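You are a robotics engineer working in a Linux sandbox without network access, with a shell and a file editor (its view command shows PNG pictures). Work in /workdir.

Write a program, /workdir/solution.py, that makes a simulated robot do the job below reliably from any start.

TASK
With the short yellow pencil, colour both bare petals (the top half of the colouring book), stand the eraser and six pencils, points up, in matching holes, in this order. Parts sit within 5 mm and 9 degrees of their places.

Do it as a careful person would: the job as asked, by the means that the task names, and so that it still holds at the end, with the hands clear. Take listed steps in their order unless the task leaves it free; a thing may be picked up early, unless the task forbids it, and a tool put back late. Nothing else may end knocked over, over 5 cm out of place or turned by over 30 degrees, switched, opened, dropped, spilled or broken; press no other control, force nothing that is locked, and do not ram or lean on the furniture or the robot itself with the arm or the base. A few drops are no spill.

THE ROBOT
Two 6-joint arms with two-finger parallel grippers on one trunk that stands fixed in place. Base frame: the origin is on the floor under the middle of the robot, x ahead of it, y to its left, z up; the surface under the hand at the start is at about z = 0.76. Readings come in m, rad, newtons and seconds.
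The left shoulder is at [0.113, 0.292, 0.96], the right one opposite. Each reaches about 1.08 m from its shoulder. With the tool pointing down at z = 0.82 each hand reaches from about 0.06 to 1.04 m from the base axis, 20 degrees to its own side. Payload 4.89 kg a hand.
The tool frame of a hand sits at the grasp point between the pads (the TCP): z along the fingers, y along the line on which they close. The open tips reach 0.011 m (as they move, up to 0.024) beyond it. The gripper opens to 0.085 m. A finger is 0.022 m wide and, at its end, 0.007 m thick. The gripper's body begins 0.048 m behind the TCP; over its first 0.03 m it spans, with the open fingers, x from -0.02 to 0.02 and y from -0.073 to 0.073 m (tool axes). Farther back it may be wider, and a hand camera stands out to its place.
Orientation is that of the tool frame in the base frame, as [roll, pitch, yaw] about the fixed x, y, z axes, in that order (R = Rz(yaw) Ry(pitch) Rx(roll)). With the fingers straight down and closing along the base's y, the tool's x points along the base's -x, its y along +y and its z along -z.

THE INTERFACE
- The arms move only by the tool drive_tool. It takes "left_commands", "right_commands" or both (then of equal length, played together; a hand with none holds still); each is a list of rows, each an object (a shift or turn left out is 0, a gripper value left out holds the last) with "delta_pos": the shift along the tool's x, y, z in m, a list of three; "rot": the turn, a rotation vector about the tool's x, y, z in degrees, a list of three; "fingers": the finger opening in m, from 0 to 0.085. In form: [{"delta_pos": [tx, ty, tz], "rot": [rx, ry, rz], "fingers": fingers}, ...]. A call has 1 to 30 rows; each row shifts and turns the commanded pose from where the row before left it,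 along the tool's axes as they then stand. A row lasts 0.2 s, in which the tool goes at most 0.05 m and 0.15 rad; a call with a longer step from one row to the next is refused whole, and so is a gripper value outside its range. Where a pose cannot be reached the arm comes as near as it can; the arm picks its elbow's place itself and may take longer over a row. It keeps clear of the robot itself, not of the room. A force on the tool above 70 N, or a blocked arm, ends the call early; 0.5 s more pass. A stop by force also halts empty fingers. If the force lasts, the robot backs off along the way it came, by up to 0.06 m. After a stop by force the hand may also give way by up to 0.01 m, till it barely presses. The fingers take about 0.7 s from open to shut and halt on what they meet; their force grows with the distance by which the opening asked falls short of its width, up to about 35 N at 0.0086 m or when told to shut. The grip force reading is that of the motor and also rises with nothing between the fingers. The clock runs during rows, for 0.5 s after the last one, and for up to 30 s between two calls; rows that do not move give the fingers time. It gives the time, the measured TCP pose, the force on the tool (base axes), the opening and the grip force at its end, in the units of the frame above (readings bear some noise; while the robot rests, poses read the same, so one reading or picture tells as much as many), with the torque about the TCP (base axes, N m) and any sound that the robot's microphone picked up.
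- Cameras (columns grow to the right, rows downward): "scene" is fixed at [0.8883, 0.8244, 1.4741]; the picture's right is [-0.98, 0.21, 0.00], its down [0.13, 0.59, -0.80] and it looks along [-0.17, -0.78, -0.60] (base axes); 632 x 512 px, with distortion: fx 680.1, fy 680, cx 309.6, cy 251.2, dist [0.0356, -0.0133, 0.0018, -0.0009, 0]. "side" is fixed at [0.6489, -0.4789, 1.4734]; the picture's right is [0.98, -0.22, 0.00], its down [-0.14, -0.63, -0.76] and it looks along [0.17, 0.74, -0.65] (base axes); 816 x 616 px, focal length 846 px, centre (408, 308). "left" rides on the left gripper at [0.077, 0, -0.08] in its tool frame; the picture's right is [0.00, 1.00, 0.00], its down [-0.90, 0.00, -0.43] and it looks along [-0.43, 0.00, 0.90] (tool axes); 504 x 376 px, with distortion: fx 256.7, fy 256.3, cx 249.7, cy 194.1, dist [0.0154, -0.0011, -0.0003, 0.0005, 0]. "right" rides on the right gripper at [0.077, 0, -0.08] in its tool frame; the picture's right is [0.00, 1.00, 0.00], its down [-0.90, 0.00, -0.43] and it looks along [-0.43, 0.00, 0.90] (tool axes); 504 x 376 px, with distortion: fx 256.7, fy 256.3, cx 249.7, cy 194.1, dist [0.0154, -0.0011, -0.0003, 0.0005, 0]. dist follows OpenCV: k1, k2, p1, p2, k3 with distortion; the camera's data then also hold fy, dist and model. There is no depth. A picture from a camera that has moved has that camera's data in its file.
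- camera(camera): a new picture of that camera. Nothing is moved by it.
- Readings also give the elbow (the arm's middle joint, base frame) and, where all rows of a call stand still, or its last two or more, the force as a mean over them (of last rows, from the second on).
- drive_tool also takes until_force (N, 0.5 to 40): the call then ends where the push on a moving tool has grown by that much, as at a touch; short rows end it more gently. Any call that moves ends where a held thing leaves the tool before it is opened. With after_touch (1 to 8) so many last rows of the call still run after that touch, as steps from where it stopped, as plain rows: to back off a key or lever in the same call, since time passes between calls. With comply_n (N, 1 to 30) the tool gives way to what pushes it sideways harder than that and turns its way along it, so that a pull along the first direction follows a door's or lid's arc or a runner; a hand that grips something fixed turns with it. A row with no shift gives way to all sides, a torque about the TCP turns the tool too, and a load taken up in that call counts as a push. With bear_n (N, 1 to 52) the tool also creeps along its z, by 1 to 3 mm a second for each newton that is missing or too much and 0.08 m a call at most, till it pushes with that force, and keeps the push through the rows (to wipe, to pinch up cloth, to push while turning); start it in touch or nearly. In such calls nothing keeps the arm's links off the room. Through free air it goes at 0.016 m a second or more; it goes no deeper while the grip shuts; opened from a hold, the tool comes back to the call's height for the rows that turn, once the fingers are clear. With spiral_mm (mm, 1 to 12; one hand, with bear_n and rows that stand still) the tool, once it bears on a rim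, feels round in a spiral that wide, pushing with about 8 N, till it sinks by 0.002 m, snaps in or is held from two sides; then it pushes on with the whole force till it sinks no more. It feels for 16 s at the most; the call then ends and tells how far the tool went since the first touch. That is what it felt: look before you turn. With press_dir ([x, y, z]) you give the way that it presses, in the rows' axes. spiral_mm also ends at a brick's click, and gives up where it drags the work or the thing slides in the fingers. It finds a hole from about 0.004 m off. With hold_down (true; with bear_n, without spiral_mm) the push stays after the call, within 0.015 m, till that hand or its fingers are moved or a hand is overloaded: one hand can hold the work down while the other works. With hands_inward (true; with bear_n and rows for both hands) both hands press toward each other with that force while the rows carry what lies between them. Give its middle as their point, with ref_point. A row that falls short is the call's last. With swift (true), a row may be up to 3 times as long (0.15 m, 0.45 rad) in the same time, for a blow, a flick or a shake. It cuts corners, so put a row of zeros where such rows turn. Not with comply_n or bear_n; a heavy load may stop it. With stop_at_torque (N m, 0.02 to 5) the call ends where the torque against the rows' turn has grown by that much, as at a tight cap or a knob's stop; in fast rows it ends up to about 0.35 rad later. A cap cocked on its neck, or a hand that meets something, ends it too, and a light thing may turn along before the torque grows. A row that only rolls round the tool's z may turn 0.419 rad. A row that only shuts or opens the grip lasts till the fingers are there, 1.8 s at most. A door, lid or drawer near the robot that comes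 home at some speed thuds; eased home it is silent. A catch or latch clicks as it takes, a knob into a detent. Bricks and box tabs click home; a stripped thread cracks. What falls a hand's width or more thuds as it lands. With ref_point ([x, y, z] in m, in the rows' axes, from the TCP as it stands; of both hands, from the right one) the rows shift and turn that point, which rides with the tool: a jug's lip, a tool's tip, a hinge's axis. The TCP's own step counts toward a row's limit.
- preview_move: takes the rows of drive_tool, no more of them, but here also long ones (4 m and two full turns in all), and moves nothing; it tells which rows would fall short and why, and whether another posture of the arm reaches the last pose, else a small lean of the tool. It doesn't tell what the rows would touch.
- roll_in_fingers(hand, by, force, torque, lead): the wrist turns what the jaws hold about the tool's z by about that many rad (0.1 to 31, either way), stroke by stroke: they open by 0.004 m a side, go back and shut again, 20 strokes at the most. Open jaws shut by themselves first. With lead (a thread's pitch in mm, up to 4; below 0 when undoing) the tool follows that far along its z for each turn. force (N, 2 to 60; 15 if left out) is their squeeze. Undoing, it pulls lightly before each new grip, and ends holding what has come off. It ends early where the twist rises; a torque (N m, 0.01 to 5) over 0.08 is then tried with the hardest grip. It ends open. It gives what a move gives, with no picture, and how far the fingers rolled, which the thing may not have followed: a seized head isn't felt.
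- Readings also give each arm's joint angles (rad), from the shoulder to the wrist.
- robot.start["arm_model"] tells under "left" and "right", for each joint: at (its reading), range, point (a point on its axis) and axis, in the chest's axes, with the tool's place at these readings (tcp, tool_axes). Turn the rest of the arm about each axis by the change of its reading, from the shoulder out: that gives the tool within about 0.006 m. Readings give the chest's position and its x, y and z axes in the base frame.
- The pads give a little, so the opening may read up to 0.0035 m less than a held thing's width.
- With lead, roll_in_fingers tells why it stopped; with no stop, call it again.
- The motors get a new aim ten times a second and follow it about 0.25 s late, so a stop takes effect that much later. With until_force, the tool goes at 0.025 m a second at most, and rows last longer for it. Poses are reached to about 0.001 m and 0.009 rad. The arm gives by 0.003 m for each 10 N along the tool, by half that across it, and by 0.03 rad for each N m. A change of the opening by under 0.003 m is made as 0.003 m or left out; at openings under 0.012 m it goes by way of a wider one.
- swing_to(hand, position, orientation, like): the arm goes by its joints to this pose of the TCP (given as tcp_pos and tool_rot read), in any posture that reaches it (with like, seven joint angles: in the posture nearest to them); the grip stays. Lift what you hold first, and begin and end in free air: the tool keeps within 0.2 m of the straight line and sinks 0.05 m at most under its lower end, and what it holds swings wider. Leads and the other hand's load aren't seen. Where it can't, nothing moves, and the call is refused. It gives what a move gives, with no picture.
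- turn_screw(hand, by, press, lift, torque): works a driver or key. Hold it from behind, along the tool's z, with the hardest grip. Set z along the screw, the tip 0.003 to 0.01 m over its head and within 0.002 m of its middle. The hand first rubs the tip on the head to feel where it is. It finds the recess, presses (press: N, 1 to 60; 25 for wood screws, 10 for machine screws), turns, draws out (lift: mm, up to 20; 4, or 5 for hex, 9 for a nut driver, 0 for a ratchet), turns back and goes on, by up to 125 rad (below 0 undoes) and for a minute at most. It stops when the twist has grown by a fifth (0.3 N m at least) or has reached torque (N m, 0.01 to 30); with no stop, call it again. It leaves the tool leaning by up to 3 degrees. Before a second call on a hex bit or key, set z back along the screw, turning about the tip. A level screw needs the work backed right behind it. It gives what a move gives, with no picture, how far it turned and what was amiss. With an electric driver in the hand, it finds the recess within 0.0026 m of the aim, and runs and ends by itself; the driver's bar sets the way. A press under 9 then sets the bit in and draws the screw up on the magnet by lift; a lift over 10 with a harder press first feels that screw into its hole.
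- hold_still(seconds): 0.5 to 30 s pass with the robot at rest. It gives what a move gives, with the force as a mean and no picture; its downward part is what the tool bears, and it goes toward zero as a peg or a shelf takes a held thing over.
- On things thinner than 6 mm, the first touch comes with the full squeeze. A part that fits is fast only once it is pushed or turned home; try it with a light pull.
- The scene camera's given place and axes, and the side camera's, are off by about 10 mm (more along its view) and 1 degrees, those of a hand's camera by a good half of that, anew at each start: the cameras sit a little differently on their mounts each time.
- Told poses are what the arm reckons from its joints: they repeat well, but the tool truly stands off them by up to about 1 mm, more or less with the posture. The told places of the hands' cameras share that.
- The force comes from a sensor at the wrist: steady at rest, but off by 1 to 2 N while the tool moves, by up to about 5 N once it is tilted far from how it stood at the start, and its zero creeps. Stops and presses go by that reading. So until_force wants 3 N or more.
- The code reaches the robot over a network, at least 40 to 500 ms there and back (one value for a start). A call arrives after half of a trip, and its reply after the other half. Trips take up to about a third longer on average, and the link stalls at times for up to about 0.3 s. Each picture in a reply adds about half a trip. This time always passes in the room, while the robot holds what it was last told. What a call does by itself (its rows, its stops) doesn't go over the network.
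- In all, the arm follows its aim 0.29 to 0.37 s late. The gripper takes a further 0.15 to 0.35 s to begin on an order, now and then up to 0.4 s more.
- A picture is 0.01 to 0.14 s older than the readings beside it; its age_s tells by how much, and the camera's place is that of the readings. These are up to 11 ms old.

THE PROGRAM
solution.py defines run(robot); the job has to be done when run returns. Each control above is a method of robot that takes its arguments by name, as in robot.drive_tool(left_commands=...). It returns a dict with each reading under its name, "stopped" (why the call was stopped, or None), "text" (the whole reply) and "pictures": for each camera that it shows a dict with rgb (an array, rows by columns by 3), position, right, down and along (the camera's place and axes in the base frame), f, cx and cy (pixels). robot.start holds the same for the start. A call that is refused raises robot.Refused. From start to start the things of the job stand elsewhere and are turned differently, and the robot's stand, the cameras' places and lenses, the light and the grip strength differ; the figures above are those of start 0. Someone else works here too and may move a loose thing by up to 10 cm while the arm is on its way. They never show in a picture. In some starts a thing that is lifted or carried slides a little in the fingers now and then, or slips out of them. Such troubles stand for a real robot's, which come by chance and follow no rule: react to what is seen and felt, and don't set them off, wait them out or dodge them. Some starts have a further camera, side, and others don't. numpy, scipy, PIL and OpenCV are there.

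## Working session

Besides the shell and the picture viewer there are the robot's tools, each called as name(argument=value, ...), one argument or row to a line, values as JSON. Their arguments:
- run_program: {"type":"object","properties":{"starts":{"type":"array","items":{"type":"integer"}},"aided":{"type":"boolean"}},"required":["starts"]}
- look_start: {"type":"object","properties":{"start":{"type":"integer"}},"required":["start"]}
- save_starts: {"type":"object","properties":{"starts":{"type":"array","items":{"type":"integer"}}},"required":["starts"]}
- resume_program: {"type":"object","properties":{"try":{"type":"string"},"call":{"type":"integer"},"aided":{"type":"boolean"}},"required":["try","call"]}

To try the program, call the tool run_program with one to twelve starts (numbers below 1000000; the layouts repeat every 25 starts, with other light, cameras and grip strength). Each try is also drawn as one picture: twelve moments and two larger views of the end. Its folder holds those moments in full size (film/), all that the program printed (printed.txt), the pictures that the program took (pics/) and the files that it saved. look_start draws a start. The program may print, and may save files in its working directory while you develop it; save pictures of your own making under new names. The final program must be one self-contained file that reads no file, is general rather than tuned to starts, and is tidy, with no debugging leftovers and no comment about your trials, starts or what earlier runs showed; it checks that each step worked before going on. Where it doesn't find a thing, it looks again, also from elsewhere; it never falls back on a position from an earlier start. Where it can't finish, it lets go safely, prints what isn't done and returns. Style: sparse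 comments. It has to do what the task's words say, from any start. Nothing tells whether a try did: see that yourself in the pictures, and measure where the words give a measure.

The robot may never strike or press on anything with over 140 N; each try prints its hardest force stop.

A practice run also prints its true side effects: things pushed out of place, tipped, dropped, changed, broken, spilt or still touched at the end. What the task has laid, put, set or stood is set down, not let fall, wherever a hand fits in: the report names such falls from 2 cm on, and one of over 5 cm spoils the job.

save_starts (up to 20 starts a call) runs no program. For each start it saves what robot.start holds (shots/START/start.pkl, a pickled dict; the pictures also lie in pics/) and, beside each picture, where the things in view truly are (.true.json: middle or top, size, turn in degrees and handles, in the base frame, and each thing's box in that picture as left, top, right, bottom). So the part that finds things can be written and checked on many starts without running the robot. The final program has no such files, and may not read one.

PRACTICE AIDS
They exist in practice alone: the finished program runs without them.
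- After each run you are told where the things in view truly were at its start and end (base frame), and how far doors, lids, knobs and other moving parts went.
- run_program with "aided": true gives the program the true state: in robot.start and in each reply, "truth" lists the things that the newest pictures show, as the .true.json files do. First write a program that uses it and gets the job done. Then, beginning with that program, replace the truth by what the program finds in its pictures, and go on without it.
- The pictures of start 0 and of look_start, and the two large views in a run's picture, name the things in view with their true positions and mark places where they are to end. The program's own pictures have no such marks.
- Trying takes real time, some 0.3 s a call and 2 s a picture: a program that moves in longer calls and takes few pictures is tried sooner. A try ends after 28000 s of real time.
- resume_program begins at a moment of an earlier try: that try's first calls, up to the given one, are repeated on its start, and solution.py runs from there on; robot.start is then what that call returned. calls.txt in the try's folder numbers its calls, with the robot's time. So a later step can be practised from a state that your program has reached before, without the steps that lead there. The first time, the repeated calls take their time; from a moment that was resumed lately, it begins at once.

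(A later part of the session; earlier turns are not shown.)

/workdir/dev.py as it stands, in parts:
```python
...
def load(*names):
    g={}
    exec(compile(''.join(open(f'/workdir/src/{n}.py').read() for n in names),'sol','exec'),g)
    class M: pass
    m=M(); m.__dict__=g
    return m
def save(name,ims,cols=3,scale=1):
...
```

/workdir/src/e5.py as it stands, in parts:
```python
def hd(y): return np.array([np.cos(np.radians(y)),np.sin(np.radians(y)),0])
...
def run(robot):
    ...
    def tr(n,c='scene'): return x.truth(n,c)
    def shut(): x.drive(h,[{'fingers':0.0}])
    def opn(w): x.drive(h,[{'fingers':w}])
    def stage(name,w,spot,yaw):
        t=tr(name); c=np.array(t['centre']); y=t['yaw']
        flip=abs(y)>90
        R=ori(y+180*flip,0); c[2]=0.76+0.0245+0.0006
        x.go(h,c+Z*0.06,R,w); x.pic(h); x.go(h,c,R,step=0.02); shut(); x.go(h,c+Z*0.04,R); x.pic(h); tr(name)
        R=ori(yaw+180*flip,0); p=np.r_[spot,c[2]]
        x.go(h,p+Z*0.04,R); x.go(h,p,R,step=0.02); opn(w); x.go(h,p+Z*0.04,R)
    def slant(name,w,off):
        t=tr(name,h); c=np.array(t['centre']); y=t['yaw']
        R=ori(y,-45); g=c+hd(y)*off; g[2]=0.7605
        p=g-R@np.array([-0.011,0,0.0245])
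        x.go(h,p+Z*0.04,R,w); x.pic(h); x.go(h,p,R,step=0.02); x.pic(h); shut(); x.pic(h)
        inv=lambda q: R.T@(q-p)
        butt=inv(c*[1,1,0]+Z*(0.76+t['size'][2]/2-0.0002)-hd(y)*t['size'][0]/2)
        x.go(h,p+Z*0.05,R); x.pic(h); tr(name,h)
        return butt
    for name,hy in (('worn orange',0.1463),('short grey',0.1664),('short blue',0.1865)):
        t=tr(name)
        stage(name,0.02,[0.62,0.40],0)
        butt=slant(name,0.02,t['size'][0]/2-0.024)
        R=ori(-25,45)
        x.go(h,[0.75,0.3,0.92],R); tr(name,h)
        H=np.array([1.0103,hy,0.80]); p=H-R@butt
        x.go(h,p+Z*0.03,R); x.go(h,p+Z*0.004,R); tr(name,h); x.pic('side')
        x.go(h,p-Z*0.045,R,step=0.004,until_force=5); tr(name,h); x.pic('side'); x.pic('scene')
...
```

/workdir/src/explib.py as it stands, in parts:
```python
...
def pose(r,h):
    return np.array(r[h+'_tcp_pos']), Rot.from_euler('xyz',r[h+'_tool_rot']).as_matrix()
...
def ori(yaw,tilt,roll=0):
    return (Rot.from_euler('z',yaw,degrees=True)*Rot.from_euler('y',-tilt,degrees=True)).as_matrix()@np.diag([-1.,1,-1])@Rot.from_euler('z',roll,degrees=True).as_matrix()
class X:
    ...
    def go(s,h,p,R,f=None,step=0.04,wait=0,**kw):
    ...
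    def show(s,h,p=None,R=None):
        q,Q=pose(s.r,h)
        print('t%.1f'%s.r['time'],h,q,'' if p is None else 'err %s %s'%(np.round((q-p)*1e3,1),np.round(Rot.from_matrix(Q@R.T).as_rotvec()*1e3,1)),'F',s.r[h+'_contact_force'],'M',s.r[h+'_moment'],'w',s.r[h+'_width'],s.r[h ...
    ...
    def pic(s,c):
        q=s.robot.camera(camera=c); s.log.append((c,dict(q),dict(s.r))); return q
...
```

```bash
cd /workdir; d=$(ls -d runs/* | tail -1); echo $d; cut -c1-175 $d/printed.txt
```

```text
runs/008_start0
[{'name': 'worn orange pencil', 'centre': [0.733, 0.116, 0.763], 'size': [0.076, 0.008, 0.007], 'yaw': 4.0, 'tilt': 0, 'foot_top_z': [0.76, 0.767]}]
[{'name': 'worn orange pencil', 'centre': [0.733, 0.116, 0.763], 'size': [0.076, 0.008, 0.007], 'yaw': 4.0, 'tilt': 0, 'foot_top_z': [0.76, 0.767]}]
t3.9 left [0.7327 0.1161 0.8445] err [-0.3  0.1 -0.6] [ 3.6  0.2 -1.2] F [-0.2, -0.1, -0.1] M [0.01, -0.02, 0.0] w 0.0195 0.1 None
t5.7 left [0.7323 0.1163 0.7845] err [-0.7  0.3 -0.6] [ 1.7 -1.9 -1.2] F [-0.5, -0.2, 0.9] M [0.02, 0.06, 0.0] w 0.0195 0.1 None
t7.3 left [0.7322 0.1163 0.7847]  F [0.5, 0.0, 0.2] M [0.0, 0.08, 0.01] w 0.008 35.2 None
t8.6 left [0.7327 0.1162 0.8245] err [-0.3  0.2 -0.6] [ 1.7 -1.9 -1.2] F [0.0, 0.1, -0.6] M [-0.01, 0.0, -0.02] w 0.008 34.7 None
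[{'name': 'worn orange pencil', 'centre': [0.734, 0.116, 0.803], 'size': [0.076, 0.008, 0.007], 'yaw': 4.0, 'tilt': 0, 'foot_top_z': [0.8, 0.807]}]
t11.8 left [0.6194 0.4006 0.8249] err [-0.6  0.6 -0.2] [ 3.6 -3.   0.4] F [0.5, -0.4, -0.5] M [0.05, 0.06, 0.0] w 0.008 35.0 None
t13.2 left [0.6198 0.4003 0.7848] err [-0.2  0.3 -0.3] [ 3.6 -2.  -1.6] F [0.0, 0.4, 0.3] M [-0.06, 0.02, 0.0] w 0.008 34.9 None
t14.8 left [0.6197 0.4002 0.7848]  F [0.3, 0.3, 0.3] M [-0.04, 0.05, 0.0] w 0.0205 0.1 None
t16.1 left [0.6199 0.4002 0.8248] err [-0.1  0.2 -0.3] [ 3.6 -2.  -1.6] F [0.2, 0.2, -0.6] M [-0.02, 0.04, -0.01] w 0.0205 0.1 None
[{'name': 'worn orange pencil', 'centre': [0.621, 0.4, 0.763], 'size': [0.076, 0.008, 0.007], 'yaw': 0.0, 'tilt': 0, 'foot_top_z': [0.76, 0.767]}]
t18.7 left [0.6444 0.3997 0.8258] err [-0.1 -0.3  0.2] [ 1.1 -0.4 -2.7] F [-0.4, -1.9, 0.4] M [0.18, -0.06, -0.2] w 0.0205 0.0 None
t20.5 left [0.644  0.4004 0.7856] err [-0.5  0.4 -0. ] [ 1.1  1.6 -0.7] F [-0.2, -1.5, 0.4] M [0.14, -0.06, -0.16] w 0.0205 0.0 None
t22.3 left [0.644  0.4004 0.7857]  F [0.0, -1.7, 1.3] M [0.16, -0.04, -0.17] w 0.008 34.9 None
t23.9 left [0.6442 0.4004 0.8356] err [-0.3  0.4 -0. ] [ 1.1 -0.4 -2.7] F [-0.2, -1.4, -0.5] M [0.14, 0.04, -0.16] w 0.008 34.8 None
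[{'name': 'worn orange pencil', 'centre': [0.621, 0.4, 0.813], 'size': [0.076, 0.008, 0.007], 'yaw': 0.0, 'tilt': 0, 'foot_top_z': [0.81, 0.817]}]
t28.1 left [0.7501 0.3004 0.9206] err [0.1 0.4 0.6] [-0.9 -1.3 -2.5] F [0.3, 1.6, -0.7] M [-0.19, -0.02, -0.11] w 0.008 34.8 None
[{'name': 'worn orange pencil', 'centre': [0.77, 0.291, 0.896], 'size': [0.076, 0.008, 0.007], 'yaw': 80.0, 'tilt': 90, 'foot_top_z': [0.858, 0.934]}]
t31.0 left [0.989  0.1555 0.8908] err [-1.1 -0.2 -0.7] [-0.4  1.7 -1.4] F [-0.1, 1.5, -0.5] M [-0.18, -0.05, -0.09] w 0.008 34.6 None
t32.1 left [0.9889 0.156  0.8651] err [-1.2  0.3 -0.4] [-0.9  0.8  0.6] F [0.1, 1.8, 0.2] M [-0.17, 0.05, -0.11] w 0.008 34.5 None
[{'name': 'worn orange pencil', 'centre': [1.009, 0.146, 0.841], 'size': [0.076, 0.008, 0.007], 'yaw': 59.0, 'tilt': 90, 'foot_top_z': [0.803, 0.879]}]
t34.3 left [0.989  0.1559 0.8607] err [-1.1  0.2 44.2] [-2.  -5.3  0.2] F [0.4, 1.4, 0.8] M [-0.14, 0.0, -0.08] w 0.008 35.1 stopped in row 4 (left hand): the force on the too
[{'name': 'worn orange pencil', 'centre': [1.009, 0.146, 0.837], 'size': [0.076, 0.008, 0.007], 'yaw': -8.0, 'tilt': 90, 'foot_top_z': [0.799, 0.875]}]
depth 0.0008459415460184694
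t36.8 left [0.989  0.1559 0.8608]  F [-0.1, 1.7, -0.3] M [-0.18, -0.04, -0.09] w 0.0163 0.0 None
t37.9 left [0.9623 0.1685 0.8709] err [-0.6  0.1  0.2] [-0.9  0.8  0.6] F [0.7, 1.6, -0.5] M [-0.17, 0.03, -0.12] w 0.0163 0.1 None
[{'name': 'worn orange pencil', 'centre': [1.07, 0.16, 0.786], 'size': [0.076, 0.008, 0.007], 'yaw': -9.0, 'tilt': 113, 'foot_top_z': [0.765, 0.807]}]
t40.6 left [0.7997 0.2502 0.95  ] err [-0.3  0.2  0. ] [ 0.6 -2.  -0.6] F [0.6, 0.0, -0.5] M [0.01, 0.1, -0.01] w 0.0163 0.1 None
[{'name': 'worn orange pencil', 'centre': [1.07, 0.16, 0.786], 'size': [0.076, 0.008, 0.007], 'yaw': -9.0, 'tilt': 113, 'foot_top_z': [0.765, 0.807]}]
[{'name': 'short grey pencil', 'centre': [0.665, 0.207, 0.763], 'size': [0.088, 0.008, 0.007], 'yaw': -112.0, 'tilt': 0, 'foot_top_z': [0.76, 0.767]}]
[{'name': 'short grey pencil', 'centre': [0.665, 0.207, 0.763], 'size': [0.088, 0.008, 0.007], 'yaw': -112.0, 'tilt': 0, 'foot_top_z': [0.76, 0.767]}]
t44.5 left [0.6643 0.2073 0.8454] err [-0.7  0.3  0.3] [ 3.1 -3.  -0.2] F [0.7, 0.0, 0.2] M [0.01, 0.11, -0.01] w 0.0205 0.0 None
t46.3 left [0.664  0.2075 0.7852] err [-1.   0.5  0.1] [ 2.1 -0.2 -1.2] F [0.5, -0.1, -0.1] M [0.02, 0.07, 0.01] w 0.0205 0.1 None
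t47.8 left [0.664  0.2075 0.7853]  F [0.7, 0.1, 0.0] M [-0.02, 0.1, -0.01] w 0.008 35.0 None
t49.1 left [0.6641 0.2075 0.8251] err [-0.9  0.5 -0. ] [ 1.3 -2.2 -1.2] F [0.5, -0.2, -0.8] M [0.04, 0.08, -0.02] w 0.008 34.7 None
[{'name': 'short grey pencil', 'centre': [0.664, 0.207, 0.803], 'size': [0.088, 0.008, 0.007], 'yaw': -112.0, 'tilt': 0, 'foot_top_z': [0.8, 0.807]}]
t53.9 left [0.6199 0.4005 0.8255] err [-0.1  0.5  0.4] [-0.6 -2.  -5. ] F [0.3, 0.0, -0.6] M [0.0, 0.04, 0.0] w 0.008 35.0 None
t55.3 left [0.6199 0.4004 0.7854] err [-0.1  0.4  0.3] [ 0.6 -2.   3. ] F [0.8, 0.1, 0.0] M [0.0, 0.12, 0.01] w 0.008 34.5 None
t57.2 left [0.6198 0.4004 0.7853]  F [0.0, 0.0, 0.0] M [0.01, 0.02, 0.0] w 0.0205 0.1 None
t58.5 left [0.6196 0.4003 0.8252] err [-0.4  0.3  0.1] [ 0.6 -2.   3. ] F [0.5, 0.0, -0.7] M [0.01, 0.09, -0.02] w 0.0205 0.1 None
[{'name': 'short grey pencil', 'centre': [0.62, 0.4, 0.763], 'size': [0.088, 0.008, 0.007], 'yaw': 0.0, 'tilt': 0, 'foot_top_z': [0.76, 0.767]}]
t64.7 left [0.6495 0.4004 0.8263] err [-0.   0.4  0.7] [-2.5  3.6 -1. ] F [-0.3, -1.5, -0.3] M [0.14, 0.02, -0.16] w 0.0205 0.0 None
t66.7 left [0.6495 0.4003 0.7856] err [-0.   0.3 -0. ] [-2.5  5.6  1. ] F [-0.2, -1.7, 0.2] M [0.16, -0.03, -0.17] w 0.0205 0.2 None
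t68.8 left [0.6495 0.4003 0.7858]  F [-0.2, -1.6, 0.1] M [0.15, -0.01, -0.16] w 0.008 34.7 None
t70.4 left [0.6496 0.4001 0.8355] err [ 0.1  0.1 -0.1] [-2.5  3.6  1. ] F [-0.2, -1.6, -0.3] M [0.15, 0.03, -0.18] w 0.008 35.1 None
[{'name': 'short grey pencil', 'centre': [0.62, 0.4, 0.813], 'size': [0.088, 0.008, 0.007], 'yaw': 0.0, 'tilt': 0, 'foot_top_z': [0.81, 0.817]}]
t74.5 left [0.7494 0.3008 0.9213] err [-0.6  0.8  1.3] [-0.4  1.7 -3.4] F [0.1, 1.4, -0.7] M [-0.18, -0.04, -0.09] w 0.008 34.6 None
[{'name': 'short grey pencil', 'centre': [0.769, 0.291, 0.891], 'size': [0.088, 0.008, 0.007], 'yaw': 96.0, 'tilt': 90, 'foot_top_z': [0.847, 0.935]}]
t77.2 left [0.9889 0.1759 0.9027] err [-1.2  0.1 -0.8] [-2.2  4.8 -2.2] F [-0.3, 2.1, -0.7] M [-0.25, -0.07, -0.12] w 0.008 34.5 None
t78.3 left [0.9893 0.1759 0.8777] err [-0.8  0.1  0.2] [-3.   2.9 -2.2] F [0.3, 1.7, -0.3] M [-0.18, 0.03, -0.12] w 0.008 34.7 None
[{'name': 'short grey pencil', 'centre': [1.009, 0.166, 0.847], 'size': [0.088, 0.008, 0.007], 'yaw': 80.0, 'tilt': 90, 'foot_top_z': [0.803, 0.891]}]
t80.6 left [0.9896 0.176  0.8726] err [-0.5  0.2 44.1] [-2.5 -2.8 -2.4] F [0.3, 1.4, -0.3] M [-0.19, -0.05, -0.07] w 0.008 34.9 stopped in row 4 (left hand): the force on the 
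[{'name': 'short grey pencil', 'centre': [1.009, 0.166, 0.843], 'size': [0.088, 0.008, 0.007], 'yaw': 1.0, 'tilt': 90, 'foot_top_z': [0.799, 0.887]}]
depth 0.0009459415460184584
t82.9 left [0.9895 0.176  0.8725]  F [0.3, 1.5, -0.4] M [-0.16, 0.0, -0.1] w 0.0163 0.0 None
t84.0 left [0.9622 0.1894 0.8823] err [-0.7  0.9 -0.3] [-2.2  4.8 -4.2] F [0.4, 1.1, -1.2] M [-0.15, -0.05, -0.07] w 0.0163 0.2 None
[{'name': 'short grey pencil', 'centre': [1.083, 0.118, 0.763], 'size': [0.088, 0.008, 0.007], 'yaw': -34.0, 'tilt': 120, 'foot_top_z': [0.758, 0.769]}]
t86.6 left [0.7991 0.2502 0.9507] err [-0.9  0.2  0.7] [-1.6 -0.   1.6] F [0.5, -0.4, -0.8] M [0.06, 0.08, -0.02] w 0.0163 0.0 None
[{'name': 'short grey pencil', 'centre': [1.083, 0.118, 0.763], 'size': [0.088, 0.008, 0.007], 'yaw': -34.0, 'tilt': 120, 'foot_top_z': [0.758, 0.769]}]
[{'name': 'short blue pencil', 'centre': [0.835, 0.212, 0.763], 'size': [0.088, 0.008, 0.007], 'yaw': -6.0, 'tilt': 0, 'foot_top_z': [0.76, 0.767]}]
[{'name': 'short blue pencil', 'centre': [0.835, 0.212, 0.763], 'size': [0.088, 0.008, 0.007], 'yaw': -6.0, 'tilt': 0, 'foot_top_z': [0.76, 0.767]}]
t89.3 left [0.8345 0.2122 0.8451] err [-0.5  0.2  0. ] [-1.6  0.2 -1.9] F [0.0, 0.2, -0.6] M [-0.02, 0.02, 0.02] w 0.0205 0.0 None
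t91.1 left [0.8343 0.2122 0.7855] err [-0.7  0.2  0.4] [-1.4  2.2  0.1] F [0.2, -0.2, 0.0] M [0.03, 0.03, -0.01] w 0.0205 0.0 None
t92.6 left [0.8343 0.2122 0.7856]  F [0.1, 0.0, 0.3] M [0.02, 0.01, 0.0] w 0.008 34.6 None
t94.0 left [0.8344 0.2121 0.8254] err [-0.6  0.1  0.3] [-1.4  2.2  0.1] F [0.1, 0.2, -1.2] M [-0.03, 0.03, -0.01] w 0.008 34.6 None
[{'name': 'short blue pencil', 'centre': [0.835, 0.212, 0.803], 'size': [0.088, 0.008, 0.007], 'yaw': -6.0, 'tilt': 0, 'foot_top_z': [0.8, 0.807]}]
t97.1 left [0.6187 0.4006 0.8256] err [-1.3  0.6  0.5] [ 0.4  5.  -1.6] F [0.3, -0.4, -0.7] M [0.08, 0.05, 0.0] w 0.008 34.9 None
t98.6 left [0.6192 0.4004 0.7862] err [-0.8  0.4  1.1] [ 0.4  5.  -1.6] F [0.3, 0.0, -0.4] M [0.01, 0.04, 0.0] w 0.008 35.2 None
t100.1 left [0.6191 0.4004 0.7861]  F [0.4, 0.5, -0.3] M [-0.06, 0.05, 0.0] w 0.0195 0.0 None
t101.4 left [0.6192 0.4005 0.8257] err [-0.8  0.5  0.6] [ 0.4  5.  -1.6] F [0.3, 0.0, -0.9] M [0.01, 0.06, -0.01] w 0.0195 0.1 None
[{'name': 'short blue pencil', 'centre': [0.62, 0.4, 0.763], 'size': [0.088, 0.008, 0.007], 'yaw': 0.0, 'tilt': 0, 'foot_top_z': [0.76, 0.767]}]
t104.1 left [0.6488 0.4003 0.8269] err [-0.7  0.3  1.3] [-0.3  0.6 -3.3] F [-0.4, -2.0, 0.0] M [0.19, -0.02, -0.21] w 0.0195 0.0 None
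t105.9 left [0.6486 0.4004 0.7861] err [-0.9  0.4  0.5] [ 1.1  1.6 -4.7] F [-0.2, -1.4, -0.1] M [0.15, 0.01, -0.14] w 0.0195 0.1 None
t108.0 left [0.6485 0.4004 0.7864]  F [-0.1, -1.6, 0.2] M [0.17, 0.0, -0.16] w 0.008 35.0 None
t109.6 left [0.6491 0.4002 0.8362] err [-0.4  0.2  0.6] [ 1.1  1.6 -4.7] F [-0.3, -1.9, -0.7] M [0.19, 0.05, -0.22] w 0.008 34.9 None
[{'name': 'short blue pencil', 'centre': [0.621, 0.4, 0.813], 'size': [0.088, 0.008, 0.007], 'yaw': 0.0, 'tilt': 0, 'foot_top_z': [0.81, 0.817]}]
t113.7 left [0.7496 0.3002 0.9207] err [-0.4  0.2  0.7] [3.3 4.4 0.9] F [0.3, 2.0, -0.9] M [-0.23, -0.03, -0.16] w 0.008 34.8 None
[{'name': 'short blue pencil', 'centre': [0.77, 0.291, 0.892], 'size': [0.088, 0.008, 0.007], 'yaw': 20.0, 'tilt': 90, 'foot_top_z': [0.848, 0.936]}]
t116.5 left [0.9896 0.196  0.9033] err [-0.5  0.1 -0.2] [1.8 2.9 0.2] F [0.1, 2.3, -0.8] M [-0.26, -0.05, -0.17] w 0.008 34.3 None
t117.6 left [0.9896 0.1963 0.8776] err [-0.5  0.4  0.1] [0.2 1.4 0.3] F [0.7, 1.6, -0.4] M [-0.18, 0.05, -0.12] w 0.008 35.3 None
[{'name': 'short blue pencil', 'centre': [1.01, 0.186, 0.848], 'size': [0.088, 0.008, 0.007], 'yaw': 53.0, 'tilt': 90, 'foot_top_z': [0.804, 0.892]}]
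t120.0 left [0.9896 0.1962 0.8715] err [-0.5  0.3 43. ] [ 1.2 -0.1  0.9] F [0.7, 2.0, 0.6] M [-0.21, -0.1, -0.12] w 0.008 34.6 stopped in row 5 (left hand): the force on the t
[{'name': 'short blue pencil', 'centre': [1.01, 0.186, 0.843], 'size': [0.088, 0.008, 0.007], 'yaw': 19.0, 'tilt': 90, 'foot_top_z': [0.799, 0.887]}]
depth 0.0020459415460184482
t122.6 left [0.9895 0.1962 0.8715]  F [0.4, 1.8, -0.4] M [-0.19, 0.0, -0.12] w 0.0163 0.0 None
t123.6 left [0.9629 0.2084 0.8814] err [ 0.  -0.2 -0.1] [ 1.2 -0.1  1.9] F [0.3, 1.6, -0.6] M [-0.17, -0.02, -0.11] w 0.0163 0.0 None
[{'name': 'short blue pencil', 'centre': [1.063, 0.178, 0.788], 'size': [0.088, 0.008, 0.007], 'yaw': -10.0, 'tilt': 59, 'foot_top_z': [0.765, 0.812]}]
t126.3 left [0.7999 0.2499 0.9513] err [-0.1 -0.1  1.3] [ 3.6 -3.  -3.6] F [0.8, 0.2, -0.4] M [-0.01, 0.13, -0.01] w 0.0163 0.1 None
[{'name': 'short blue pencil', 'centre': [1.063, 0.178, 0.788], 'size': [0.088, 0.008, 0.007], 'yaw': -10.0, 'tilt': 59, 'foot_top_z': [0.765, 0.812]}]
```

```bash
cd /workdir; cat > t2.py <<'EOF'
from dev import *
L=pickle.load(open('runs/008_start0/log.pkl','rb'))
for q in [q for c,q,r in L]:
    for t in q['truth']:
        if t['name'] in ('pencil stand','white rose arrangement','pink daisy tin'): globals()['T_'+t['name'][:3]]=t
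print([v for k,v in globals().items() if k.startswith('T_')])
ims=[q['pictures'][c]['rgb'] for c,q,r in L if c=='left']
save('a',[ims[i] for i in (0,1,3,4,5,6,7,8,9)],3,1.3)
ims=[q['pictures'][c]['rgb'][250:450,480:680] for c,q,r in L if c=='side']
save('b',ims[:3]+[[q['pictures'][c]['rgb'] for c,q,r in L if c=='left'][i][130:330,150:350] for i in (8,9,22)],3,3)
EOF
python3 t2.py
```

```text
[{'name': 'white rose arrangement', 'centre': [0.977, 0.049, 0.807], 'size': [0.06, 0.078, 0.077], 'yaw': -90.0, 'tilt': 0, 'foot_top_z': [0.769, 0.846]}, {'name': 'pink daisy tin', 'centre': [0.987, 0.049, 0.792], 'size': [0.068, 0.067, 0.054], 'yaw': -90.0, 'tilt': 0, 'foot_top_z': [0.765, 0.819]}, {'name': 'pencil stand', 'centre': [1.012, 0.183, 0.779], 'size': [0.15, 0.048, 0.039], 'yaw': -90.0, 'tilt': 0, 'foot_top_z': [0.76, 0.799]}]
```

View /workdir/v/a.png

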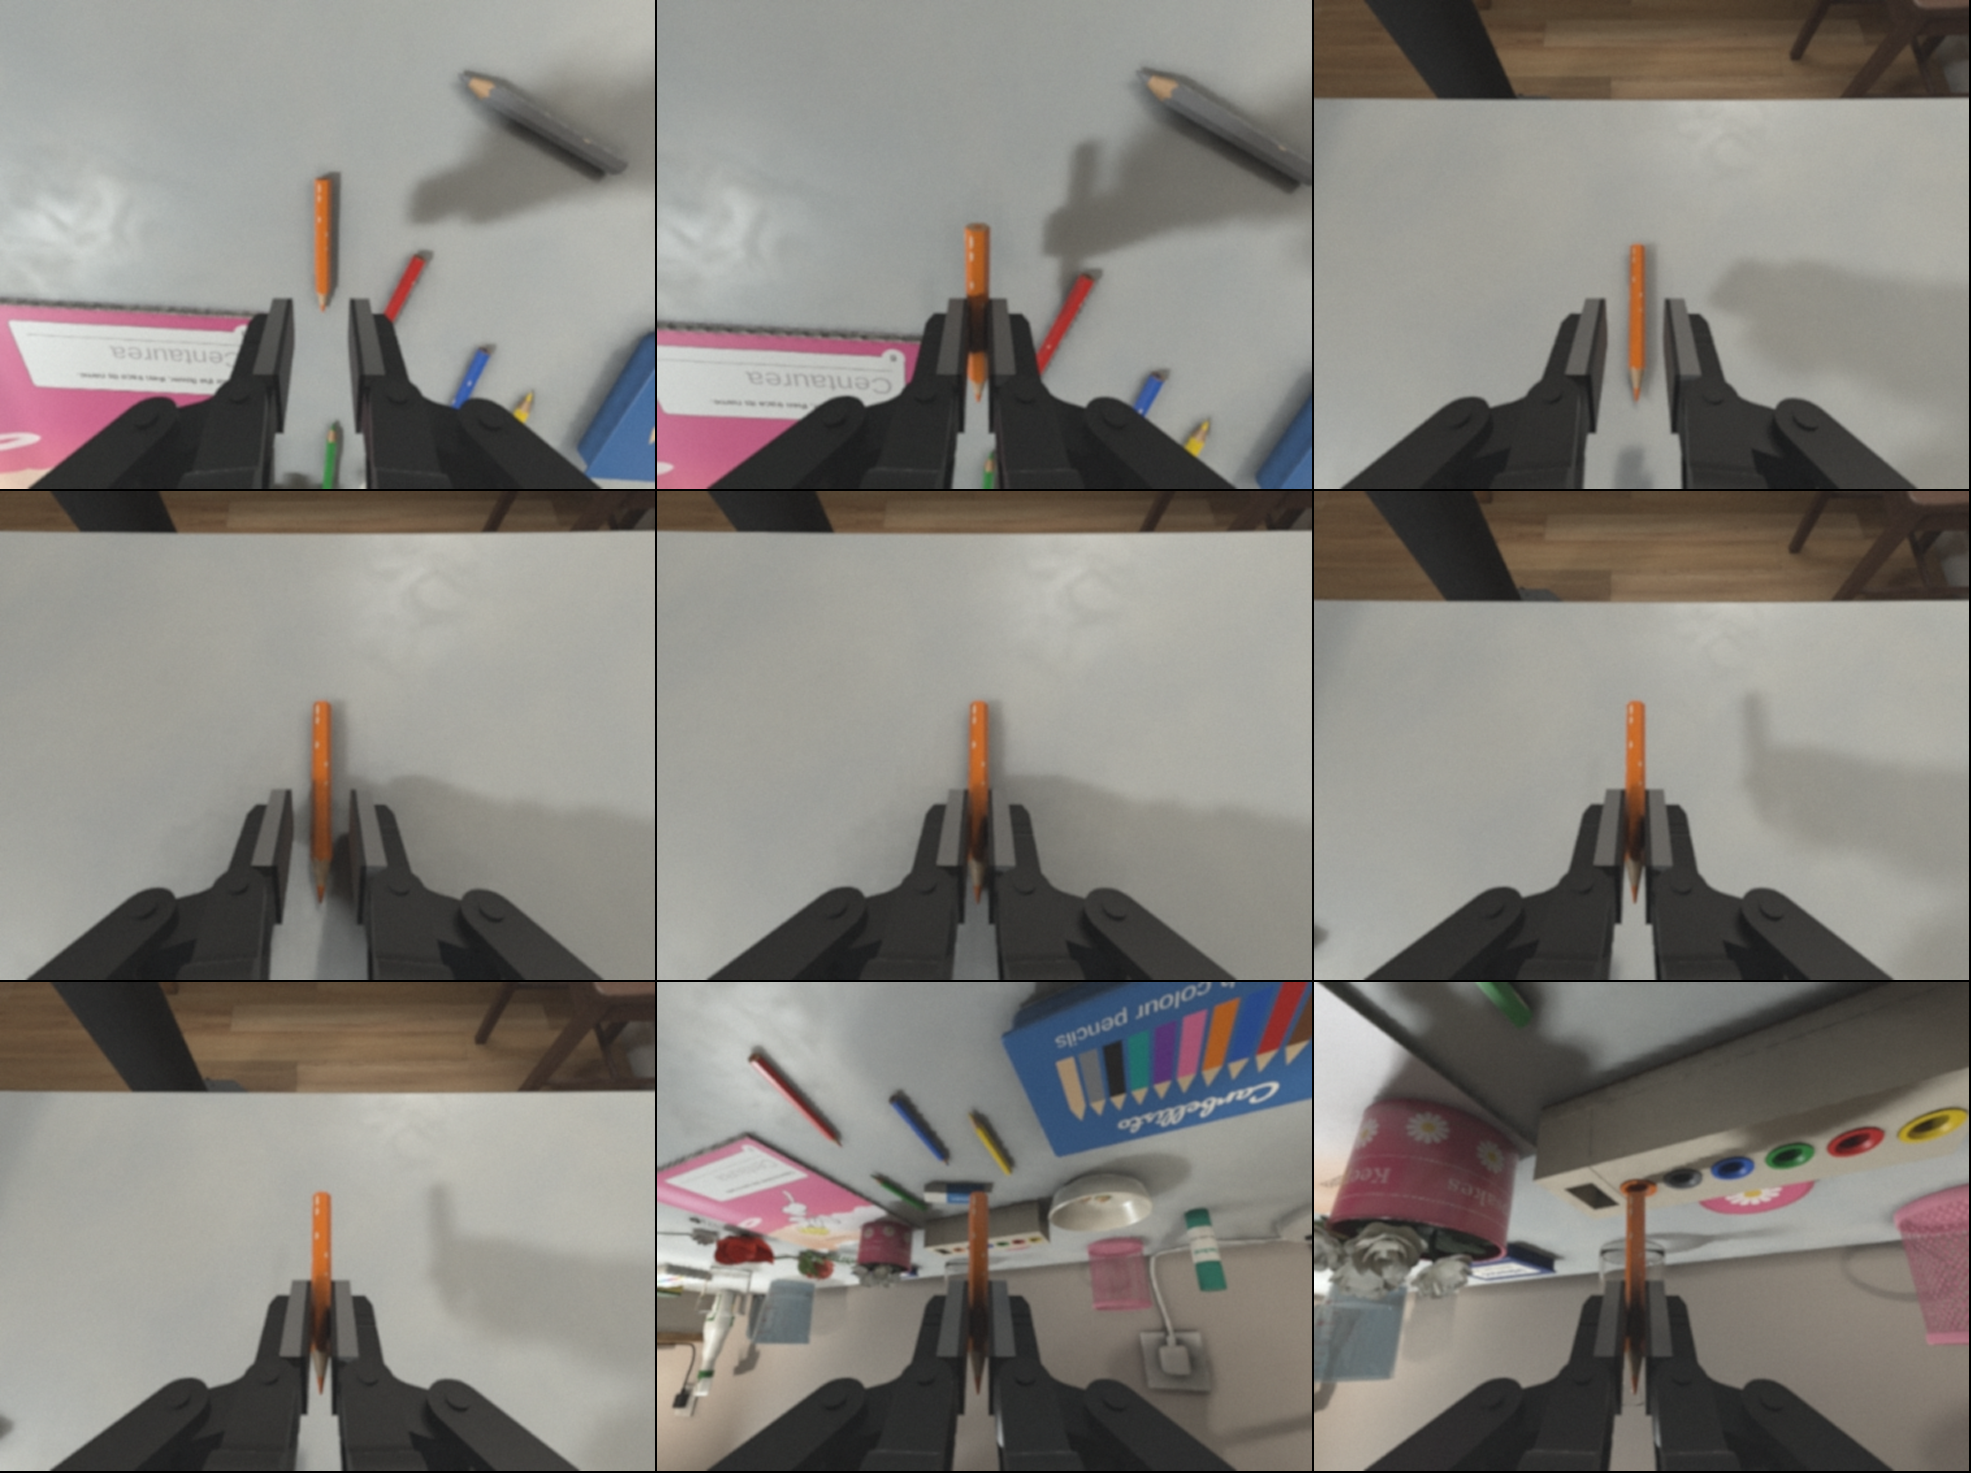

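View /workdir/v/b.png

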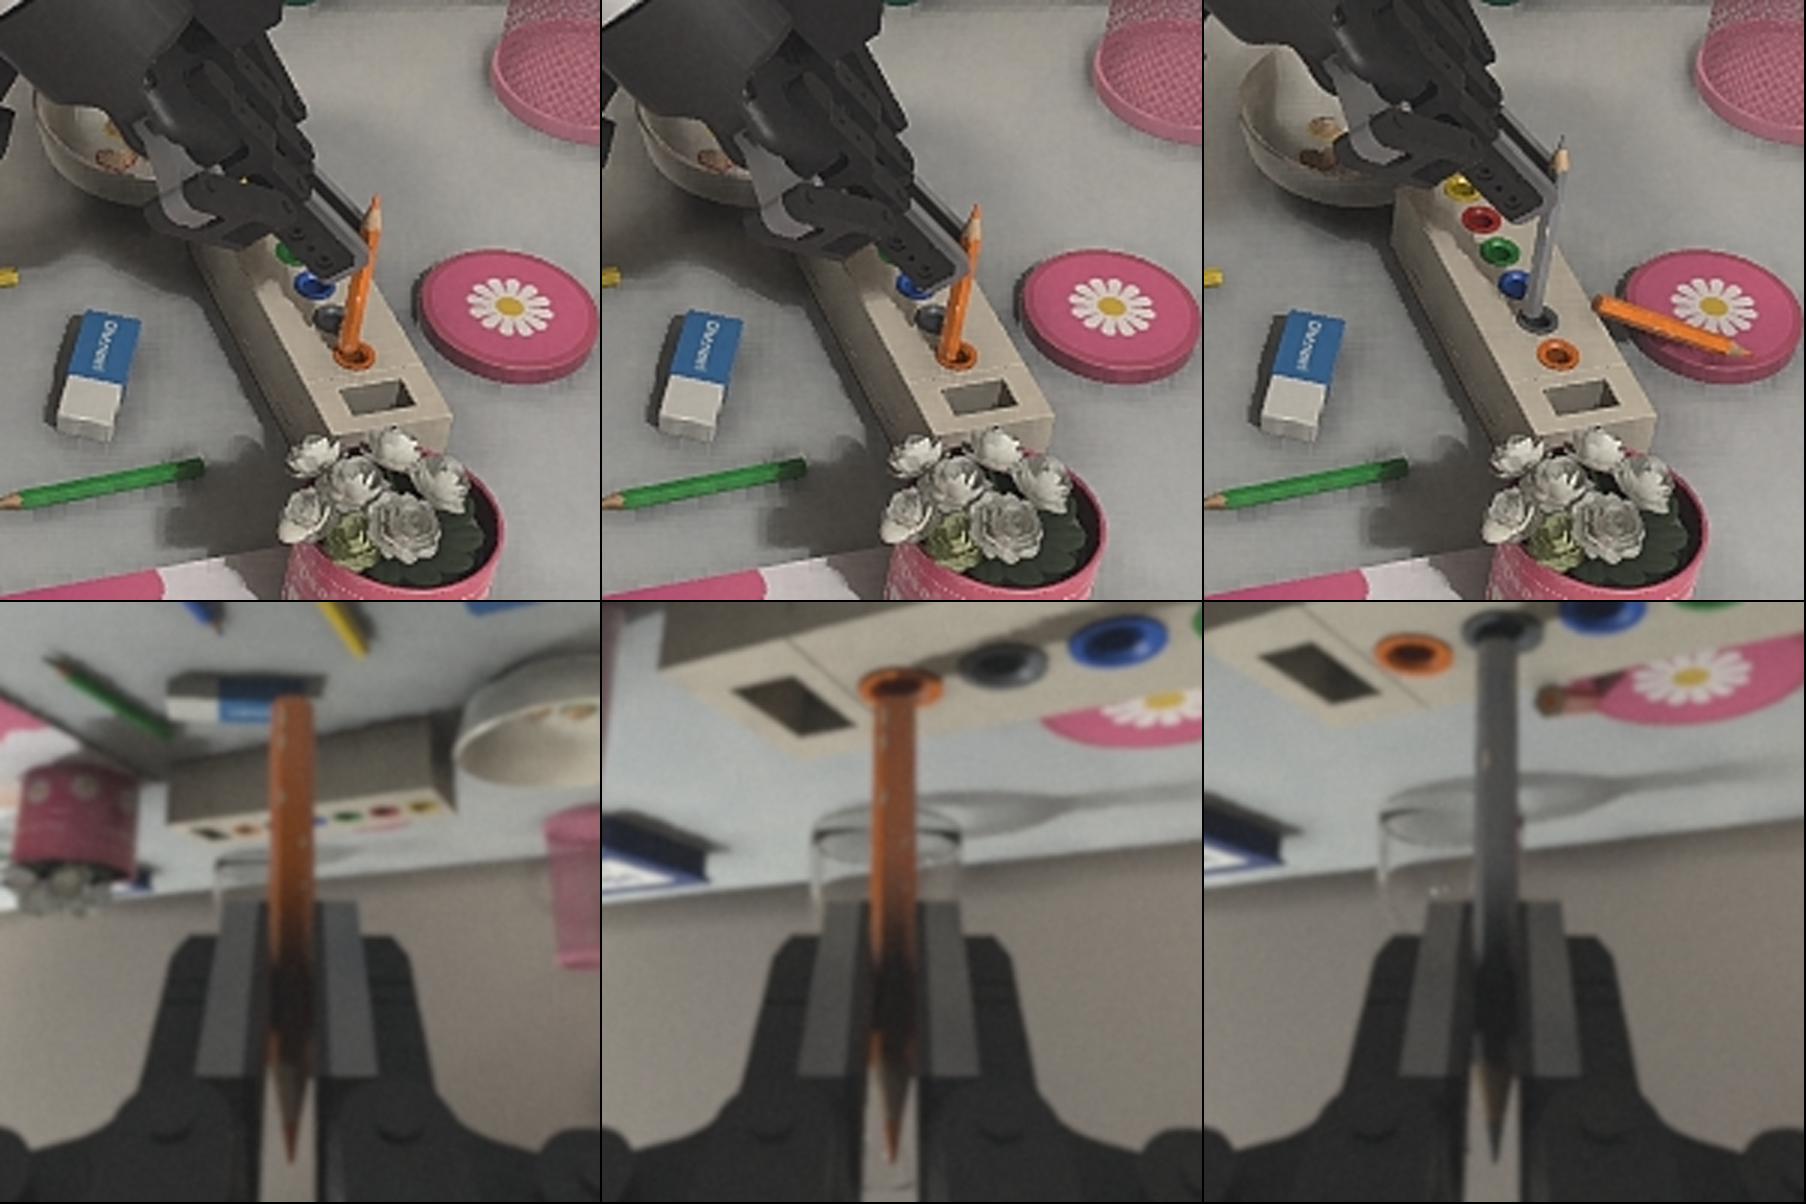

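```bash
cd /workdir; python3 - <<'EOF'
s=open('src/e5.py').read()
s=s[:s.index("    for name,hy in")]
s+='''
    def spiral(R,mm=4,n=8):
        x.r=robot.drive_tool(left_commands=[{}]*2,bear_n=n,spiral_mm=mm,press_dir=(R.T@-Z).tolist()); x.show(h)
        print([l for l in x.r['text'].split('\\n') if not l.startswith(('left_','right_','chest','time'))])
        x.cmd[h]=(pose(x.r,h)[0],R)
    name='white eraser'
    stage(name,0.04,[0.62,0.40],45)
    butt=slant(name,0.04,0.031-0.013)
    R=ori(45,45); S=np.array([0.62,0.40,0.76]); p=S-R@butt
    x.go(h,p+Z*0.05,R); tr(name,h); x.go(h,p+Z*0.004,R); x.go(h,p-Z*0.01,R,step=0.003,until_force=4); tr(name,h); x.pic('side')
    opn(0.04); x.go(h,x.cmd[h][0]-hd(45)*0.04+Z*0.03,R); tr(name,h)
    x.go(h,x.cmd[h][0]+Z*0.04,ori(-45,40)); t=tr(name,h)
    R=ori(-45,40); c=np.array(t['centre']); c[2]=0.76
    p=c+Z*0.056-R@np.array([0,0,0.014]); butt=R.T@(c-p)
    x.go(h,p-R[:,2]*0.04,R,0.03); x.pic(h); x.go(h,p,R); x.pic(h); shut(); x.go(h,p+Z*0.06,R); tr(name,h)
    R=ori(0,40); x.go(h,[0.8,0.2,0.9],R); tr(name,h)
    H=np.array([1.012,0.1225,0.798]); p=H-R@butt
    x.go(h,p+Z*0.02,R)
    for off in ([0,0],[0.001,0],[-0.001,0],[0,0.0015],[0,-0.0015],[0.002,0.002]):
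        o=np.r_[off,0]; print('off',off)
        x.go(h,p+o+Z*0.003,R); tr(name,h)
        x.go(h,p+o-Z*0.008,R,step=0.003,until_force=4); print('depth',p[2]-pose(x.r,h)[0][2])
        if off!=[0.002,0.002]: x.go(h,p+o+Z*0.003,R)
    x.pic('side')
    spiral(R); print('depth',p[2]-pose(x.r,h)[0][2]); tr(name,h); x.pic('side')
    x.go(h,x.cmd[h][0]-Z*0.03,R,step=0.003,until_force=4); print('depth',p[2]-pose(x.r,h)[0][2]); tr(name,h); x.pic('side')
    opn(0.022); x.go(h,x.cmd[h][0]-R[:,2]*0.05,R); tr(name,h)
    x.go(h,[0.8,0.25,0.95],ori(0,0))
    for name,hy in (('worn orange',0.1455),('short grey',0.1655)):
        t=tr(name)
        stage(name,0.02,[0.62,0.40],0)
        butt=slant(name,0.02,t['size'][0]/2-0.024)
        R=ori(-25,45)
        x.go(h,[0.75,0.3,0.92],R); tr(name,h)
        H=np.array([1.012,hy,0.799]); p=H-R@butt
        x.go(h,p+Z*0.03,R)
        for off in ([0,0],[0.001,0],[-0.001,0],[0,0.001],[0,-0.001],[0.002,0],[0,0.002],[-0.002,0.002]) if 'orange' in name else ([0,0],):
            o=np.r_[off,0]; print('off',off)
            x.go(h,p+o+Z*0.003,R); tr(name,h)
            x.go(h,p+o-Z*0.008,R,step=0.003,until_force=5); print('depth',p[2]-pose(x.r,h)[0][2])
            if off!=[-0.002,0.002] and 'orange' in name: x.go(h,p+o+Z*0.003,R)
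        if 'orange' in name or x.r['stopped']: spiral(R); print('depth',p[2]-pose(x.r,h)[0][2]); tr(name,h); x.pic('side')
        x.go(h,x.cmd[h][0]-Z*0.04,R,step=0.004,until_force=5); tr(name,h); x.pic('side'); x.pic('scene')
        print('depth',p[2]-pose(x.r,h)[0][2])
        opn(0.016); x.go(h,x.cmd[h][0]-hd(-25)*0.03+Z*0.01,R); tr(name,h)
        x.go(h,[0.8,0.25,0.95],ori(0,0))
        tr(name,h)
    x.save()
'''
open('src/e6.py','w').write(s)
EOF
cat src/explib.py src/e6.py > solution.py
```

```text
(no output)
```

run_program(
  starts=[0],
  aided=true,
)

```text
start 0: the program ran to its end; ended at 228 s after 184 calls; force stops 0; side effects: none; picture: runs/009_start0/film.png
truly, at the start (base frame, m): short yellow pencil middle [0.868, 0.254, 0.763], turned 178.0 degrees; top half of the colouring book middle [0.896, -0.031, 0.764], turned to -0.0 degrees (shut 0.0, open 178.0); white eraser middle [0.926, 0.187, 0.766], turned -119.0 degrees; short red pencil middle [0.775, 0.155, 0.763], turned -15.0 degrees; short green pencil middle [0.906, 0.133, 0.763], turned -179.0 degrees; short blue pencil middle [0.835, 0.212, 0.763], turned -6.0 degrees; short grey pencil middle [0.665, 0.207, 0.763], turned -112.0 degrees; worn orange pencil middle [0.733, 0.116, 0.763], turned 4.0 degrees; rubber stamp middle [0.81, 0.59, 0.798], turned -82.0 degrees; pencil tin lid middle [0.823, 0.39, 0.778], turned to -0.0 degrees (shut 0.0, open 112.0); blue pencil tin middle [0.825, 0.39, 0.768], turned -90.0 degrees; pearl hair pin middle [0.793, -0.252, 0.763], turned -20.0 degrees; sharpener switch middle [0.842, -0.372, 0.87], slid to 0.0 (shut 0.0, open 0.016); electric pencil sharpener middle [0.815, -0.38, 0.812], turned -90.0 degrees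; shavings drawer middle [0.797, -0.38, 0.784], slid to 0.0 (shut 0.0, open 0.042); pearl hair pin middle [0.882, -0.161, 0.763], turned -90.0 degrees
truly, at the end (base frame, m): short yellow pencil middle [0.868, 0.254, 0.763], turned 178.0 degrees; top half of the colouring book middle [0.896, -0.031, 0.764], turned to -0.0 degrees (shut 0.0, open 178.0); white eraser middle [0.7, 0.347, 0.766], turned 1.0 degrees; short red pencil middle [0.775, 0.155, 0.763], turned -15.0 degrees; short green pencil middle [0.906, 0.133, 0.763], turned -179.0 degrees; short blue pencil middle [0.835, 0.212, 0.763], turned -6.0 degrees; short grey pencil middle [0.665, 0.207, 0.763], turned -112.0 degrees; worn orange pencil middle [0.733, 0.116, 0.763], turned 4.0 degrees; pearl hair pin middle [0.793, -0.252, 0.763], turned -20.0 degrees; sharpener switch middle [0.842, -0.372, 0.87], slid to 0.0 (shut 0.0, open 0.016); electric pencil sharpener middle [0.815, -0.38, 0.812], turned -90.0 degrees; shavings drawer middle [0.797, -0.38, 0.784], slid to 0.0 (shut 0.0, open 0.042); pearl hair pin middle [0.882, -0.161, 0.763], turned -90.0 degrees
truly, parts that move: top half of the colouring book turns from 0 (shut) to 178 (open) degrees: -0 at the start, -0 to -0 on the way, -0 at the end; pencil tin lid turns from 0 (shut) to 112 (open) degrees: -0 at the start, -0 to -0 on the way, -0 at the end; sharpener switch slides from 0 (shut) to 16 (open) mm: 0 at the start, 0 to 0 on the way, 0 at the end; shavings drawer slides from 0 (shut) to 42 (open) mm: 0 at the start, 0 to 0 on the way, 0 at the end; second art cabinet drawer slides from 0 (shut) to 315 (open) mm: 0 at the start, 0 to 0 on the way, 0 at the end; third art cabinet drawer slides from 0 (shut) to 315 (open) mm: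 0 at the start, 0 to 0 on the way, 0 at the end
1, -1.0] M [0.13, 0.02, 0.02] w 0.0198 0.1 None
t210.7 left [0.4248 1.3674 0.9212] err [-229.1 1187.8  135.6] [268.5  45.  148.5] F [0.1, -0.9, -0.6] M [0.07, 0.04, 0.05] w 0.0198 0.1 None
t212.5 left [0.4248 1.3674 0.9211]  F [0.1, -0.9, -0.4] M [0.04, 0.04, 0.03] w 0.0 28.1 None
t214.1 left [0.4273 1.3538 0.969 ] err [-226.6 1174.2  133.4] [269.9  45.4 148.1] F [0.3, -1.0, -1.2] M [0.15, 0.04, 0.05] w 0.0 28.4 None
[{'name': 'short grey pencil', 'centre': [0.665, 0.207, 0.763], 'size': [0.088, 0.008, 0.007], 'yaw': -112.0, 'tilt': 0, 'foot_top_z': [0.76, 0.767]}]
t215.9 left [0.4274 1.3539 0.9692] err [-322.6 1053.9   49.2] [ 1704.3   944.2 -1046.9] F [0.2, -0.6, -1.2] M [0.12, 0.04, 0.04] w 0.0 27.5 None
[{'name': 'short grey pencil', 'centre': [0.665, 0.207, 0.763], 'size': [0.088, 0.008, 0.007], 'yaw': -112.0, 'tilt': 0, 'foot_top_z': [0.76, 0.767]}]
t218.4 left [0.4072 1.4275 0.757 ] err [-584.6 1252.6 -145.5] [ 1701.4   942.4 -1047.9] F [0.4, -0.5, -1.1] M [0.09, 0.06, 0.07] w 0.0 28.6 None
off [0, 0]
t219.5 left [0.4072 1.4273 0.7571] err [-584.6 1252.4 -118.4] [ 1703.2   943.1 -1046.6] F [0.3, -0.6, -0.8] M [0.07, 0.06, 0.05] w 0.0 28.1 None
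[{'name': 'short grey pencil', 'centre': [0.665, 0.207, 0.763], 'size': [0.088, 0.008, 0.007], 'yaw': -112.0, 'tilt': 0, 'foot_top_z': [0.76, 0.767]}]
t221.1 left [0.4062 1.4278 0.7585] err [-585.6 1252.9 -106. ] [ 1703.2   943.1 -1046.6] F [0.3, -0.7, -1.2] M [0.11, 0.05, 0.06] w 0.0 27.7 None
depth 0.11404594154601855
t222.2 left [0.4061 1.4276 0.7594] err [-585.7 1252.7  -65.1] [ 1703.2   943.1 -1046.6] F [0.0, -0.8, -1.3] M [0.15, 0.0, 0.01] w 0.0 28.4 None
[{'name': 'short grey pencil', 'centre': [0.665, 0.207, 0.763], 'size': [0.088, 0.008, 0.007], 'yaw': -112.0, 'tilt': 0, 'foot_top_z': [0.76, 0.767]}]
depth 0.11314594154601854
t224.7 left [0.4062 1.4276 0.7594]  F [0.5, -0.8, -1.2] M [0.14, 0.04, 0.08] w 0.016 0.1 None
t225.8 left [0.4057 1.4107 0.7857] err [-558.9 1223.1  -48.8] [ 1704.3   944.2 -1046.9] F [0.3, -0.7, -1.2] M [0.13, 0.06, 0.06] w 0.016 0.1 None
[{'name': 'short grey pencil', 'centre': [0.665, 0.207, 0.763], 'size': [0.088, 0.008, 0.007], 'yaw': -112.0, 'tilt': 0, 'foot_top_z': [0.76, 0.767]}]
t227.5 left [0.3985 1.3823 0.8133] err [-401.5 1132.3 -136.7] [ 1007.    884.  -1615.4] F [0.1, -0.5, -0.9] M [0.07, 0.04, 0.03] w 0.016 0.1 None
[{'name': 'short grey pencil', 'centre': [0.665, 0.207, 0.763], 'size': [0.088, 0.008, 0.007], 'yaw': -112.0, 'tilt': 0, 'foot_top_z': [0.76, 0.767]}]
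```

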